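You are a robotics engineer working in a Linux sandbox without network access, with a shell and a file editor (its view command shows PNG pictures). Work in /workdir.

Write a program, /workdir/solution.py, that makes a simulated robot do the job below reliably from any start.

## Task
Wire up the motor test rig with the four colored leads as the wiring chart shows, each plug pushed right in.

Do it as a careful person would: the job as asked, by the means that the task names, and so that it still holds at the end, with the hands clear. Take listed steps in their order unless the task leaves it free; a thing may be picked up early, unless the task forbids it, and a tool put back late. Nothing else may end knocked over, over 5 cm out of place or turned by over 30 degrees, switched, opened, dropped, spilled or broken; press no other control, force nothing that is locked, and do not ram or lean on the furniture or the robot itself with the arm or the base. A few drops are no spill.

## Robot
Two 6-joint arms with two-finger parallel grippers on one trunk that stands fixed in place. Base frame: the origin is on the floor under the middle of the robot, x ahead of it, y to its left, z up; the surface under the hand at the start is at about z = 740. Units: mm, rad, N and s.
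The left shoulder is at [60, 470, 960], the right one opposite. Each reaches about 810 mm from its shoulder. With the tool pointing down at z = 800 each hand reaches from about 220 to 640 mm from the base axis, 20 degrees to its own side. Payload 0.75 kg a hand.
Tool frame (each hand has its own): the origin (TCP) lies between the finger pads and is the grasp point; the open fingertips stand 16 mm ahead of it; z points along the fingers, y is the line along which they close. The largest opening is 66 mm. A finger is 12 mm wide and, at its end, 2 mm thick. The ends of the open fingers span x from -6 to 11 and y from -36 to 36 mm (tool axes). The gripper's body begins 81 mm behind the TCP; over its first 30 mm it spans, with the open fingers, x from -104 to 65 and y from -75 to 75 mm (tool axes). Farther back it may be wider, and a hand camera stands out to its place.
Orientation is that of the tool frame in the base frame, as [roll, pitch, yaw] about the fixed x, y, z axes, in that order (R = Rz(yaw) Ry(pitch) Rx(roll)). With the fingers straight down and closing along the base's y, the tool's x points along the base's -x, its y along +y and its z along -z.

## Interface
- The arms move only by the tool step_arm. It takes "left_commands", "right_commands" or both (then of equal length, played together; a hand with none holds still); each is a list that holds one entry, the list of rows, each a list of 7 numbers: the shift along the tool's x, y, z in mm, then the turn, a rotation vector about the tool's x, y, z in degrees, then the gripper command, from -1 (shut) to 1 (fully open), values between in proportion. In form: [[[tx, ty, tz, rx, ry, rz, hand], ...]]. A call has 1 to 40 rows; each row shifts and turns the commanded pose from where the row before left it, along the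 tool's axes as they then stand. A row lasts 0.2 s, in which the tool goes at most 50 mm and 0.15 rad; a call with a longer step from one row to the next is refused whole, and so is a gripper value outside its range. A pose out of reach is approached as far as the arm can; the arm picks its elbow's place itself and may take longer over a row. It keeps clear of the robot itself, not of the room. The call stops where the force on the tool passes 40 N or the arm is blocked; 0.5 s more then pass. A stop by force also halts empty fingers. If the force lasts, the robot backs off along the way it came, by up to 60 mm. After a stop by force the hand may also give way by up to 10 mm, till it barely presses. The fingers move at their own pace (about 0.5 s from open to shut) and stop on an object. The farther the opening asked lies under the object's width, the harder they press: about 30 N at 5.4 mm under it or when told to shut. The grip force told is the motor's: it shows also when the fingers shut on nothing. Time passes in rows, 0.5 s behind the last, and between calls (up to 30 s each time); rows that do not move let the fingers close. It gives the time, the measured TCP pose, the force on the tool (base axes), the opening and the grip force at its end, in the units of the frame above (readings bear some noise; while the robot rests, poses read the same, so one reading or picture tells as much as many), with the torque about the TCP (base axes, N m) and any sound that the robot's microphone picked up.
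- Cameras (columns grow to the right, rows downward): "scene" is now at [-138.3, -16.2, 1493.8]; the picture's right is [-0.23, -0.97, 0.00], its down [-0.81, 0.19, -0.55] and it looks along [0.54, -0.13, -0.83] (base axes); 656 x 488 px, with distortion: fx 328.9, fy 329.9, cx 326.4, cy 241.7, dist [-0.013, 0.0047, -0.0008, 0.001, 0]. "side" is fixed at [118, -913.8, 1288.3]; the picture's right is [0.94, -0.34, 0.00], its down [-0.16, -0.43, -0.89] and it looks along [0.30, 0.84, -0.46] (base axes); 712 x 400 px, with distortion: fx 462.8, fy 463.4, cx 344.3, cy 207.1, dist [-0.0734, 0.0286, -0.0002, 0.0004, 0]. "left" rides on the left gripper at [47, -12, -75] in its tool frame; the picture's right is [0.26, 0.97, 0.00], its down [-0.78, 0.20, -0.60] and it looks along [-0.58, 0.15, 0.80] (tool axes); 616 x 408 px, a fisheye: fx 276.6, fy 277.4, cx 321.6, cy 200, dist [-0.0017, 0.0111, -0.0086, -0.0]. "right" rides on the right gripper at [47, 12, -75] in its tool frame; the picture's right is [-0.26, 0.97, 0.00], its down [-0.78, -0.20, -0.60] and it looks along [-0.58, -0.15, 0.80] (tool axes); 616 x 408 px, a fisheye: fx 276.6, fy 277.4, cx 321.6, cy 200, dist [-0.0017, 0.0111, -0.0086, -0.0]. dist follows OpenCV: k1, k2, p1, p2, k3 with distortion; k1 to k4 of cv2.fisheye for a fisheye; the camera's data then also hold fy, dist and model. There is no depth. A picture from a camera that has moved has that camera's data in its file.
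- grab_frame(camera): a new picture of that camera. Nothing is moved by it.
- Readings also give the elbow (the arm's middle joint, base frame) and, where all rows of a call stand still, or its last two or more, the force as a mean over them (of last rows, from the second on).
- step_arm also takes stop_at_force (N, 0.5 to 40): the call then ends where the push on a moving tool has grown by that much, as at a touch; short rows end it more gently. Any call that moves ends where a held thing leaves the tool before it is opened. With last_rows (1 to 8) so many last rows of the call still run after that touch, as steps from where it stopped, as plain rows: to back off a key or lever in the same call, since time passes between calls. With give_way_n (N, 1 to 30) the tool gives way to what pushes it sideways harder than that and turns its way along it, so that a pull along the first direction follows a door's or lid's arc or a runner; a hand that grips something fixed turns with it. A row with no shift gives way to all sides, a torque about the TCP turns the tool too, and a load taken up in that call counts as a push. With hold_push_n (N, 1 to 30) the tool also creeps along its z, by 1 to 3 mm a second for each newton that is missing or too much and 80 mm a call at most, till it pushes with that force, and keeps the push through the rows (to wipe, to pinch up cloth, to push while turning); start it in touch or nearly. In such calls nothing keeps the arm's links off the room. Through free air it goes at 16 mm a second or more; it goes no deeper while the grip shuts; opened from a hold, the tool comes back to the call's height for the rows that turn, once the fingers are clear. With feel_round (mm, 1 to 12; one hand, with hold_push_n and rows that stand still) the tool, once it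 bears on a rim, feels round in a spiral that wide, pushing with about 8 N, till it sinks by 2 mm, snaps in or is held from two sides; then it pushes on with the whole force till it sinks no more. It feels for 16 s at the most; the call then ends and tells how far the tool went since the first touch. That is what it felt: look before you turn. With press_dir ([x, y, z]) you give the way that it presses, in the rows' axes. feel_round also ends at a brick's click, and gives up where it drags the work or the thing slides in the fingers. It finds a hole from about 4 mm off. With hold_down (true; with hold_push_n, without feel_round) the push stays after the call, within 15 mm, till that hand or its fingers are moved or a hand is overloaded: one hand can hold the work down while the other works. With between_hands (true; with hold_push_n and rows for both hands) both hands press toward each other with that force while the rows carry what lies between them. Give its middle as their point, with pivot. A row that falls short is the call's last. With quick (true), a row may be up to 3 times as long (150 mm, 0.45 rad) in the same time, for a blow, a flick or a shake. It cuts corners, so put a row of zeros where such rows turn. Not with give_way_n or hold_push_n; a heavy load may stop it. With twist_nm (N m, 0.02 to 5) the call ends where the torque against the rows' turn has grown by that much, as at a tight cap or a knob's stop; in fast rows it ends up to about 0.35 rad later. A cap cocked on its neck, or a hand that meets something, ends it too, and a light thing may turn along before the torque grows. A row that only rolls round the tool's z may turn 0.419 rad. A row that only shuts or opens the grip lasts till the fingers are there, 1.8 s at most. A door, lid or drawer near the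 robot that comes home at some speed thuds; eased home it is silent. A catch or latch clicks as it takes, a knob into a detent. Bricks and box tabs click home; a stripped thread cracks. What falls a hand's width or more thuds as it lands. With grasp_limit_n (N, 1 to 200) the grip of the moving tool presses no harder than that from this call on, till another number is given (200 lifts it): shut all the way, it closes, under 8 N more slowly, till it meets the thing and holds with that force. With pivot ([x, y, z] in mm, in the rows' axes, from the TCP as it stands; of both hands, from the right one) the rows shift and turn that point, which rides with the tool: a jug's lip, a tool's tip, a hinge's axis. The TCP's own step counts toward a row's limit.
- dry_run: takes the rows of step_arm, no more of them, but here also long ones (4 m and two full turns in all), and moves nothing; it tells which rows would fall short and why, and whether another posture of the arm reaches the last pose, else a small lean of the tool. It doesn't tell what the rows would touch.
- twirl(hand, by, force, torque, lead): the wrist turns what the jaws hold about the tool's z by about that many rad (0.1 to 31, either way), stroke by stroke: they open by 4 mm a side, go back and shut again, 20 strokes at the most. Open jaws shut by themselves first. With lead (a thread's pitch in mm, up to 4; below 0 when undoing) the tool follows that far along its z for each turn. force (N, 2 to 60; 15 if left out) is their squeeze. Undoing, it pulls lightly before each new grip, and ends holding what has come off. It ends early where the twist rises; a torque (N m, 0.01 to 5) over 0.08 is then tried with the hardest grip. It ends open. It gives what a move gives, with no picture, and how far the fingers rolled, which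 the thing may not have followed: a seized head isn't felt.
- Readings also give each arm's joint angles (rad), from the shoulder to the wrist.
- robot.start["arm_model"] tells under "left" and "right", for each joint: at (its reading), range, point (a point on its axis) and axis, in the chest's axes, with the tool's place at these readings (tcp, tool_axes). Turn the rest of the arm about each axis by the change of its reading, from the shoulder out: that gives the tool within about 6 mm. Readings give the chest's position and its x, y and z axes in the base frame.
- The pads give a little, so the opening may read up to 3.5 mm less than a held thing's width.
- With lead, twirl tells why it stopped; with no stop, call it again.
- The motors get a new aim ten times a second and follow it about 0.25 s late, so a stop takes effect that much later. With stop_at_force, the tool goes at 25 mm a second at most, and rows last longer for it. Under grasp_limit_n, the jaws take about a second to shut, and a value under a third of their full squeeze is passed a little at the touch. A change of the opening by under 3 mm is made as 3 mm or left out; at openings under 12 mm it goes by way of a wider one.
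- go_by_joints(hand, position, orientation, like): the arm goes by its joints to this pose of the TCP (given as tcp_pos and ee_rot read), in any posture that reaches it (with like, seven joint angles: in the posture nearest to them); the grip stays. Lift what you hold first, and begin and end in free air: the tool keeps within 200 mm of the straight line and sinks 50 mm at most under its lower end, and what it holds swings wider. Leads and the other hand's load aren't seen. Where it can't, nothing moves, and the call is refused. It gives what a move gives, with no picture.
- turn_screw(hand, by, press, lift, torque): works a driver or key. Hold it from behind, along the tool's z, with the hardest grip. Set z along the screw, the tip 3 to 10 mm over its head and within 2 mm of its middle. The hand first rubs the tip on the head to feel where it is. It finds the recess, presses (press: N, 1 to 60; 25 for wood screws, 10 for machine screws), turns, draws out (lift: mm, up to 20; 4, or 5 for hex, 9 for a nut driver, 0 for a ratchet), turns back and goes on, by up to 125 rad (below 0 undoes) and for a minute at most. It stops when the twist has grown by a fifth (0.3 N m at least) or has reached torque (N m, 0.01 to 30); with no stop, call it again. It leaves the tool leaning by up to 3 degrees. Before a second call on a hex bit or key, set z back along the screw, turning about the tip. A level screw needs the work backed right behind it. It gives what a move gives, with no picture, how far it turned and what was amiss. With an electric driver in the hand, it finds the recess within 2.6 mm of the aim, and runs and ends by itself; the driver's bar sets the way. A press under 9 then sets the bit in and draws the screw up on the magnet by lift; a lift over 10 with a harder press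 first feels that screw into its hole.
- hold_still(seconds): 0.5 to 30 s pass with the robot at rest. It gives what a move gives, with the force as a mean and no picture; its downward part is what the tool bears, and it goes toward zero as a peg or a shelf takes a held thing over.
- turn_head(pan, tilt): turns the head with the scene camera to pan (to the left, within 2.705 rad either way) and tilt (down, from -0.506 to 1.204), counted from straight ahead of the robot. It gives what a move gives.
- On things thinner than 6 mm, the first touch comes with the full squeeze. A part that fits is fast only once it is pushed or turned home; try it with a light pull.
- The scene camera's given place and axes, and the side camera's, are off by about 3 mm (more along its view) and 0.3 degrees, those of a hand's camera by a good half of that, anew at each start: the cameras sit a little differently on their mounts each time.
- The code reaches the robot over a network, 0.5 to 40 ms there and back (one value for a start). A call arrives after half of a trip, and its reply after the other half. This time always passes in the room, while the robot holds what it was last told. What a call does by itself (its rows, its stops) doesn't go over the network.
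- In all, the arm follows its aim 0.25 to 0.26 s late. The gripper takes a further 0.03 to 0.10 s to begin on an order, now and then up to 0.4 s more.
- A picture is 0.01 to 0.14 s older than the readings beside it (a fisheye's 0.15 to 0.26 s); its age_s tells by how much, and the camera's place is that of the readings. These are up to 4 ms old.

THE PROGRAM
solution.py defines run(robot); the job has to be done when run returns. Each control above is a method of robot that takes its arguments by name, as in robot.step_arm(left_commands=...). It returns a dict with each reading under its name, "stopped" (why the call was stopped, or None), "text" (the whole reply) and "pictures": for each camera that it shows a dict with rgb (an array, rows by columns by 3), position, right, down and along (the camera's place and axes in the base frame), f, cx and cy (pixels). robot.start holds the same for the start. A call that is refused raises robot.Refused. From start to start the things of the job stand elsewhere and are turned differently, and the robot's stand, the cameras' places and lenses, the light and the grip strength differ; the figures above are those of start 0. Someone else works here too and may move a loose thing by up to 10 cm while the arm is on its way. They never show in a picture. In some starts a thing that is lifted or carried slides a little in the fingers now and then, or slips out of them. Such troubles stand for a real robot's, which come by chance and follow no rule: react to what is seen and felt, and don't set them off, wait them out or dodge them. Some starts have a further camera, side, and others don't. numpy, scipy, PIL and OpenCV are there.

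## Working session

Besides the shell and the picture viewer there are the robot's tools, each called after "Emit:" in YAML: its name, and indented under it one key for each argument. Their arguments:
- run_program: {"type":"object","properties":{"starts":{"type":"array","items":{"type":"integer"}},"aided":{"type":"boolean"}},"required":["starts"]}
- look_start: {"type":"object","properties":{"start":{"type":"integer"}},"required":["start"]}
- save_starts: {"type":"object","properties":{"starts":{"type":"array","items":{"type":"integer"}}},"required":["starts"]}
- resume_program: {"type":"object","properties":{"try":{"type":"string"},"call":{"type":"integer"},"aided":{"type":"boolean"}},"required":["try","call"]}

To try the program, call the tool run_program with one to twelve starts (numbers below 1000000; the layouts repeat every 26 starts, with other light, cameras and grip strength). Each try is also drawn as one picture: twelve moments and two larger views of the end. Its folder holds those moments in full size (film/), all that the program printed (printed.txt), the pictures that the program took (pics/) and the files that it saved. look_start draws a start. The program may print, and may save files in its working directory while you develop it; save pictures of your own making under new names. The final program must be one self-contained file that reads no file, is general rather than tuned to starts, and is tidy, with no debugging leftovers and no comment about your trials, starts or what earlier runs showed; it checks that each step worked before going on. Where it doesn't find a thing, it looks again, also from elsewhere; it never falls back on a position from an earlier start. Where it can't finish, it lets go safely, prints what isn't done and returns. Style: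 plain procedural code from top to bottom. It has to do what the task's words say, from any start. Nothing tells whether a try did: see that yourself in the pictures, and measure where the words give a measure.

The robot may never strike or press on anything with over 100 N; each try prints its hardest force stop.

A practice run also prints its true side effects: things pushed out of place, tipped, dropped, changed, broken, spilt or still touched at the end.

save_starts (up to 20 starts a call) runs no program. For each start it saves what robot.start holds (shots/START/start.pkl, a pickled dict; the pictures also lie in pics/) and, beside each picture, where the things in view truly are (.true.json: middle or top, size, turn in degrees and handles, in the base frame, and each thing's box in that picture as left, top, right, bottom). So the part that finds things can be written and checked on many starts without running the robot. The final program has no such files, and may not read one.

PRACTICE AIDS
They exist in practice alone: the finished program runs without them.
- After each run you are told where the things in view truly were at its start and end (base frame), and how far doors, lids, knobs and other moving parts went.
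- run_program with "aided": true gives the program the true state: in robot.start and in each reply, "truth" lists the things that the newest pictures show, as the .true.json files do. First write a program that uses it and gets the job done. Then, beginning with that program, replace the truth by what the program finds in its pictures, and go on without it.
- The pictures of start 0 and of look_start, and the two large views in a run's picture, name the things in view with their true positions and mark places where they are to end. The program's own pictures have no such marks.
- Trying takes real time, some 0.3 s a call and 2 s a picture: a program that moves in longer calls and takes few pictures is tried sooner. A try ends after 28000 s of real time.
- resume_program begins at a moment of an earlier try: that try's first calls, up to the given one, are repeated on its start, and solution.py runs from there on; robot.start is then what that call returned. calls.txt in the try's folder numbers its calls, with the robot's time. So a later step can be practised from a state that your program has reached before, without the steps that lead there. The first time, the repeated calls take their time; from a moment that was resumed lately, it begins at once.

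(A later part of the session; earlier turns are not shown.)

```bash
cd /workdir && wc -l src/*.py exp/a.py && cat src/a_base.py src/b_arm.py
```

```text
  157 src/a_base.py
  219 src/b_arm.py
  409 src/c_see.py
  605 src/d_job.py
   68 exp/a.py
 1458 total
"""Wires up the motor test rig as its wiring chart shows.

The head camera reads the chart and finds the three boxes and the loose plugs. Each plug is
taken by the hand that reaches it, or laid down for the other hand, aimed at its socket with
the hand's camera and pushed straight in till it snaps. Units: mm, rad and N.
"""
import itertools
from types import SimpleNamespace
import pickle  #D

import cv2
import numpy as np
from scipy.ndimage import gaussian_filter1d
from scipy.spatial import cKDTree
from scipy.spatial.transform import Rotation
np.set_printoptions(precision=1, suppress=True, linewidth=200)  #D
LOG, TAG = [], [None]  #D

TABLE = 740.0
UP = np.array([0, 0, 1.0])
HANDS = {'left': 1, 'right': -1}
OTHER = {'left': 'right', 'right': 'left'}

# Weights of red, green and blue under which a thing is brighter than what surrounds it.
BRIGHT = np.array([0.3, 0.5, 0.2])
PALE = np.array([0, 0.5, 0.5])
TINT = {'red': np.array([0.7, -0.7, 0]), 'blue': np.array([-0.6, 0, 0.6]),
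        'yellow': np.array([0.6, 0, -0.6]), 'black': -BRIGHT}

# A box's frame lies at the foot of the middle of its face: x into the box, y left, z up.
# The sockets are listed from left to right, as on the chart: y, radius and tint of the disc.
BOXES = {
    'supply': dict(half=65, foot=-0.5, top=108.8, height=112,
                   sockets={'-': (22, 9.9, -BRIGHT), '+': (-22, 9.45, TINT['red'])}),
    'controller': dict(half=100, foot=1.0, top=82.2, height=98,
                       sockets={'IN+': (72, 9.45, TINT['red']), 'IN-': (28, 9.9, -BRIGHT),
                                'OUT A': (-28, 9.3, BRIGHT), 'OUT B': (-72, 9.3, BRIGHT)}),
    'motor': dict(half=65, foot=2.6, top=70.6, height=132,
                  sockets={'M1': (22, 9.4, PALE), 'M2': (-22, 9.4, PALE)}),
}
BOX_DEPTH = 130
SOCKET_HEIGHT = 40.0
SOCKETS = [(box, label) for box in BOXES for label in BOXES[box]['sockets']]

# A plug's frame lies in the middle of its square body, with x along the pin.
PLUG_HALF = 5.5
PLUG_FRONT = 15.0
PIN = 18.0
PIN_TIP = np.array([32, 0, -0.3])
LEAD = 305.0     # from plug to plug

# The edges of a finger that its hand's camera sees, from the pad: two ends and the outward direction.
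FINGER_EDGES = np.array([[(9.55, 4.15, 11.6), (14.55, 14.85, -13.1), (1, 1, 0)],
                         [(6.7, 0, 16.1), (0.3, -0.1, 15.95), (0, -1, 0)],
                         [(-2.9, 0.45, 10.4), (-14.45, 3.65, -21.4), (0, -1, 0)]])

JOINT_STIFFNESS = np.array([148, 230, 350, 65, 200, 10.0])   # N m per rad
HEEL = np.array([9, 0, 16.0])   # the edge of the fingertips that is lowest when they tilt forward
OPEN = 26.0      # opening of the fingers around a plug
HELD = 10.0      # opening read with a plug between the fingers
HOVER = 115.0    # distance from which a plug is first looked at
OVER_SOCKET = np.array([-50, 0, 125.0])   # place of the hand from which it sees a box's face


# ---------------------------------------------------------------- geometry

def rot(vector):
    return Rotation.from_rotvec(vector).as_matrix()


def rot_y(angle):
    c, s = np.cos(angle), np.sin(angle)
    return np.array([[c, 0, s], [0, 1, 0], [-s, 0, c]])


def rot_z(angle):
    c, s = np.cos(angle), np.sin(angle)
    return np.array([[c, -s, 0], [s, c, 0], [0, 0, 1]])


def rotvec(R):
    return Rotation.from_matrix(R).as_rotvec()


def heading_of(R):
    return np.arctan2(R[1, 0], R[0, 0])


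def wrap(angle):
    return (angle + np.pi) % (2 * np.pi) - np.pi


def unit(v):
    return v / (np.linalg.norm(v, axis=-1, keepdims=True) + 1e-9)


def ramp(value, low, high):
    return np.clip((value - low) / (high - low), 0, 1)


def grid(xs, ys, zs):
    return np.array(list(itertools.product(xs, ys, zs)), float)


def tool_axes(heading, tilt, roll=0.0):
    """Fingers down, then tilted forward, rolled about the forward line and turned to heading."""
    c, s = np.cos(roll), np.sin(roll)
    return rot_z(heading) @ np.array([[1, 0, 0], [0, c, -s], [0, s, c]]) @ rot_y(np.pi - tilt)


def tool_angles(R):
    heading, roll, pitch = Rotation.from_matrix(R @ rot_y(np.pi)).as_euler('ZXY')
    return np.array([heading, -pitch, roll])


def socket_offset(socket):
    return np.array([0, BOXES[socket[0]]['sockets'][socket[1]][0], SOCKET_HEIGHT])


def socket_pose(rig, socket):
    p, R = rig.boxes[socket[0]]
    return p + R @ socket_offset(socket), R


def free_sockets(rig, colour):
    return [socket for socket in rig.wiring[colour] if socket not in rig.filled]


def blocks_of(rig):
    """The boxes, the supply's knob and the plugs that are in: a box's name and two corners in its frame."""
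    blocks = [(name, (0, -b['half'], 0), (BOX_DEPTH, b['half'], b['height'])) for name, b in BOXES.items()]
    blocks.append(('supply', (-12, -52, 80), (0, -28, 104)))
    return blocks + [(s[0], socket_offset(s) - (45, 6, 6), socket_offset(s) + (0, 6, 6)) for s in rig.filled]


def finger_points(opening, side):
    """Points on the outline of one finger, in the tool's frame."""
    points = []
    for up in np.linspace(0, 96, 9):
        wide = min(5 + 0.38 * up, 27)
        inner, outer = opening / 2 + 0.11 * up, opening / 2 + min(2 + 0.5 * up, 30)
        points += [grid([2.5 - wide, 2.5, 2.5 + wide], [side * inner], [17 - up]),
                   grid([2.5 - 0.7 * wide, 2.5, 2.5 + 0.7 * wide], [side * outer], [17 - up])]
    return np.vstack(points)


HAND_POINTS = np.vstack([
    finger_points(OPEN, 1), finger_points(OPEN, -1),
    grid([-30, 30], np.linspace(-75, 75, 9), [-81]),
    grid(np.linspace(-115, -40, 5), [-22, 0, 22], [-85]),
    grid([45, 65], [-22, 0, 22], [-65])])
WRIST_POINTS = np.vstack([
    grid([-30, 30], np.linspace(-75, 75, 7), [-110]),
    grid(np.linspace(-115, -40, 4), [-22, 22], [-140]),
    grid([-30, 30], [-30, 30], [-140, -170, -200, -230])])
HAND_AND_PLUG_POINTS = np.vstack([HAND_POINTS, grid([-34, -20, 25], [0], [12, 34])])


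# ---------------------------------------------------------------- the arms

def make_arm(start, hand):
    model = start['arm_model'][hand]
    points = np.array(model['point'] + [model['tcp']]) @ np.array(start['chest axes'])
    shoulder, elbow, wrist, tcp = points[[1, 3, 5, 7]] + start['chest position']
    return SimpleNamespace(
        shoulder=shoulder, links=np.linalg.norm([elbow - shoulder, wrist - elbow, tcp - wrist], axis=1),
        # By how much each joint's command leads it once it moves backward or forward.
        lead=np.array([[-3, -24, -9, -5, -5, -6], [3, 14, 6, 5, 5, 6]]) * 1e-3,
        command=None, camera=None, grip=1.0, parked=False)


def joints_for(arm, p, R):
    """Waist, shoulder, elbow, forearm roll, wrist pitch and wrist roll for a pose of the tool."""
    upper, fore, tool = arm.links
    w = p - tool * R[:, 2] - arm.shoulder
    waist = np.arctan2(w[1], w[0])
    elbow = np.arccos(np.clip((w @ w - upper ** 2 - fore ** 2) / (2 * upper * fore), -1, 1))
    shoulder = (np.arctan2(np.hypot(w[0], w[1]), w[2])
                - np.arctan2(fore * np.sin(elbow), upper + fore * np.cos(elbow)))
    M = (rot_z(waist) @ rot_y(shoulder + elbow)).T @ R
    return np.array([waist, shoulder, elbow, np.arctan2(M[1, 2], M[0, 2]),
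                     np.arccos(np.clip(M[2, 2], -1, 1)), np.arctan2(M[2, 1], -M[2, 0])])


def pose_for(arm, q):
    upper = rot_z(q[0]) @ rot_y(q[1])
    fore = upper @ rot_y(q[2])
    tool = fore @ rot_z(q[3]) @ rot_y(q[4]) @ rot_z(q[5])
    return arm.shoulder + arm.links @ np.array([upper[:, 2], fore[:, 2], tool[:, 2]]), tool


def pressing(arm, p, R, force):
    """The command with which the tool, held at this pose, presses with about this force."""
    q = joints_for(arm, p, R)
    torque = np.array([pose_for(arm, q + d)[0] - pose_for(arm, q)[0] for d in 1e-5 * np.eye(6)]) @ force * 100
    spring = torque / JOINT_STIFFNESS
    return pose_for(arm, q + spring + np.clip(np.mean(arm.lead, 0) + spring, *arm.lead))


def leeway(arm, p, R):
    """How far a pose is from the arm's limits and its singular postures; below 0 it won't do."""
    q = joints_for(arm, p, R)
    reach = np.linalg.norm(p - arm.links[2] * R[:, 2] - arm.shoulder)
    return min((arm.links[0] + arm.links[1] - 14 - reach) / 100, (reach - 190) / 100,
               q[4] - 0.2, 2.0 - q[4], 1.6 - abs(q[3]), 2.9 - abs(q[5]))


def clearance(rig, p, R, points=HAND_POINTS):
    """Distance from the hand to the things of the rig and to the chart behind it."""
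    blocks = blocks_of(rig) + [('controller', (210, -250, 0), (400, 250, 400))]
    placed = points @ R.T + p
    local = {name: (placed - at) @ axes for name, (at, axes) in rig.boxes.items()}
    least = np.inf
    for name, low, high in blocks:
        out = np.maximum(low - local[name], local[name] - high)
        inside = np.minimum(out.max(1), 0)
        least = min(least, (np.linalg.norm(np.maximum(out, 0), axis=1) + inside).min())
    return least


def body_of(arm, p, R):
    """Points on the hand, the wrist and the forearm for a pose of the tool."""
    q = joints_for(arm, p, R)
    fore = rot_z(q[0]) @ rot_y(q[1] + q[2])
    forearm = grid([-25, 25], [-25, 25], np.linspace(0, -arm.links[1], 8)) @ fore.T - arm.links[2] * R[:, 2]
    return p + np.vstack([np.vstack([HAND_POINTS, WRIST_POINTS]) @ R.T, forearm])


def measured(bot, hand):
    return (np.array(bot.reply[hand + '_tcp_pos'], float),
            Rotation.from_euler('xyz', bot.reply[hand + '_ee_rot']).as_matrix())


def force_on(bot, hand):
    return np.array(bot.reply.get(hand + '_mean force', bot.reply[hand + '_contact_force']))


def holds_plug(bot, hand):
    return bot.arms[hand].grip < -0.9 and bot.reply[hand + '_opening'] > HELD - 3


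def note(bot, reply):
    bot.reply = reply
    bot.snaps += 'snap' in reply['text']
    bot.pops += 'pop' in reply['text']


def send(bot, hand, poses, still=0, step=35.0, **options):
    """Commands the tool through the poses, then rests; False if the robot stopped on the way."""
    arm = bot.arms[hand]
    arm.parked = False
    track = [arm.command]
    for p, R in poses:
        p0, R0 = track[-1]
        turn = rotvec(R0.T @ R)
        n = int(np.ceil(max(np.linalg.norm(p - p0) / step, np.linalg.norm(turn) / 0.13, 0.5)))
        track += [(p0 + (p - p0) * i / n, R0 @ rot(turn * i / n)) for i in range(1, n + 1)]
    track += [track[-1]] * still
    for first in range(0, len(track) - 1, 40):
        part = track[first:first + 41]
        rows = [np.r_[(p - p0) @ R0, np.degrees(rotvec(R0.T @ R)), arm.grip].tolist()
                for (p0, R0), (p, R) in zip(part, part[1:])]
        note(bot, bot.robot.step_arm(**{hand + '_commands': [rows]}, **options))
        arm.command = part[-1]
        extra = [l for l in bot.reply['text'].split('\n') if not l.startswith(('left', 'right', 'chest', 'head ', 't:', 'stops so'))]  #D
        if extra: print('   !', hand, round(bot.reply['t']), [e[:200] for e in extra])  #D
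        if bot.reply['stopped']:
            arm.command = measured(bot, hand)
            return False
    return True


def set_fingers(bot, hand, opening):
    bot.arms[hand].grip = opening / 33 - 1
    return send(bot, hand, [], still=4)


def nudge(bot, hand, p, R, free=True, still=0):
    """A short, exact move: each joint's command leads by what the joint's friction takes."""
    arm = bot.arms[hand]
    now, goal = joints_for(arm, *measured(bot, hand)), joints_for(arm, p, R)
    way = wrap(goal - now)
    lead = np.clip(wrap(joints_for(arm, *arm.command) - now), *arm.lead)
    aim = goal + np.where(way > 0.001, arm.lead[1], np.where(way < -0.001, arm.lead[0], lead))
    done = send(bot, hand, [pose_for(arm, aim)], still, step=20)
    if done and free:
        lead = wrap(aim - joints_for(arm, *measured(bot, hand)))
        for j in np.flatnonzero(np.abs(way) > 0.002):
            edge = int(way[j] > 0)
            gain = 0.6 if j in (1, 2) else 0.3
            arm.lead[edge, j] += gain * np.clip(lead[j] - arm.lead[edge, j], -0.012, 0.012)
        arm.lead[1] = np.maximum(arm.lead[1], arm.lead[0])
    return done


def settle(bot, hand, p, R, within=1.5, tries=3):
    for _ in range(tries):
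        if not nudge(bot, hand, p, R):
            return False
        if np.linalg.norm(measured(bot, hand)[0] - p) < within:
            break
    return True


def touch_down(bot, hand, p, R, doubt):
    """Lowers the fingertips till they touch, which is expected within doubt of p."""
    if not (settle(bot, hand, p + (doubt + 4) * UP, R, 2) and nudge(bot, hand, p + doubt * UP, R, still=2)):
        return False
    bearing = force_on(bot, hand)[2]
    for height in np.arange(doubt - 2.5, -doubt - 4, -2.5):
        if not nudge(bot, hand, p + height * UP, R, free=False, still=2):
            return False
        if measured(bot, hand)[0][2] > p[2] + height + 1.2 and force_on(bot, hand)[2] > bearing + 3:
            break
    print('   down', measured(bot, hand)[0] - p, height, force_on(bot, hand), round(bearing, 1))  #D
    return True


def circle(bot, hand, R, push, radius, turns):
    """Pushes along the x axis of R while the command circles, so that a pin doesn't bind."""
    p, T = pressing(bot.arms[hand], *measured(bot, hand), push * R[:, 0])
    angles = np.arange(8 * turns) * np.pi / 4
    return send(bot, hand, [(p + radius * R @ [0, np.cos(a), np.sin(a)], T) for a in angles] + [(p, T)], still=1)


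def path_through(stations):
    """Close-set poses through stations given as x, y, z, heading, tilt and roll."""
    poses = []
    for a, b in zip(stations, stations[1:]):
        n = int(np.ceil(max(np.linalg.norm((b - a)[:3]) / 32, np.linalg.norm((b - a)[3:]) / 0.11) - 0.01))
        poses += [(s[:3], tool_axes(*s[3:])) for s in np.linspace(a, b, n + 1)[1:]]
    return poses


def travel(bot, rig, hand, p, R):
    """Goes to a pose in free air by the lowest way that keeps off the boxes and the arm's limits."""
    arm = bot.arms[hand]
    points = HAND_AND_PLUG_POINTS if holds_plug(bot, hand) else HAND_POINTS
    other = cKDTree(body_of(bot.arms[OTHER[hand]], *measured(bot, OTHER[hand])))

    def station(p, R):
        angles, waist = tool_angles(R), joints_for(arm, p, R)[0]
        return np.r_[p, waist + wrap(angles[0] - waist), angles[1:]]

    def margin(p, R):
        apart = other.query(body_of(arm, p, R))[0].min()
        return min(leeway(arm, p, R) + 0.05, (clearance(rig, p, R, points) - 18) / 100, (apart - 50) / 100)

    begin, end = station(*arm.command), station(p, R)
    enough = min(0, margin(*arm.command), margin(p, R)) - 0.01
    best = None
    for height, tilt in itertools.product((85, 130, 185, 240), (None, 0.15, 0.0, 0.4)):
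        over = np.array([begin, end])
        over[:, 2] = np.maximum(over[:, 2], TABLE + height)
        middle = [] if tilt is None else [np.r_[np.mean(over, 0)[:4], tilt, 0]]
        poses = path_through([begin, over[0], *middle, over[1], end]) or [(p, R)]
        worst = min(margin(*pose) for pose in poses)
        if best is None or worst > best[0]:
            best = worst, poses
        if worst >= enough:
            break
    if best[0] < enough or height > 130 or tilt is not None: print('   path', hand, round(best[0], 2), round(enough, 2), height, tilt)  #D
    return send(bot, hand, best[1])


def park(bot, rig, hand):
    """Takes the hand out of the head camera's view and out of the other hand's way."""
    arm = bot.arms[hand]
    if arm.parked:
        return
    pose = np.array([290, 430 * HANDS[hand], 1000.0]), tool_axes(0, 0.1)
    if rig.boxes:
        arm.parked = travel(bot, rig, hand, *pose)
    else:
        arm.parked = send(bot, hand, [pose], step=45)
```

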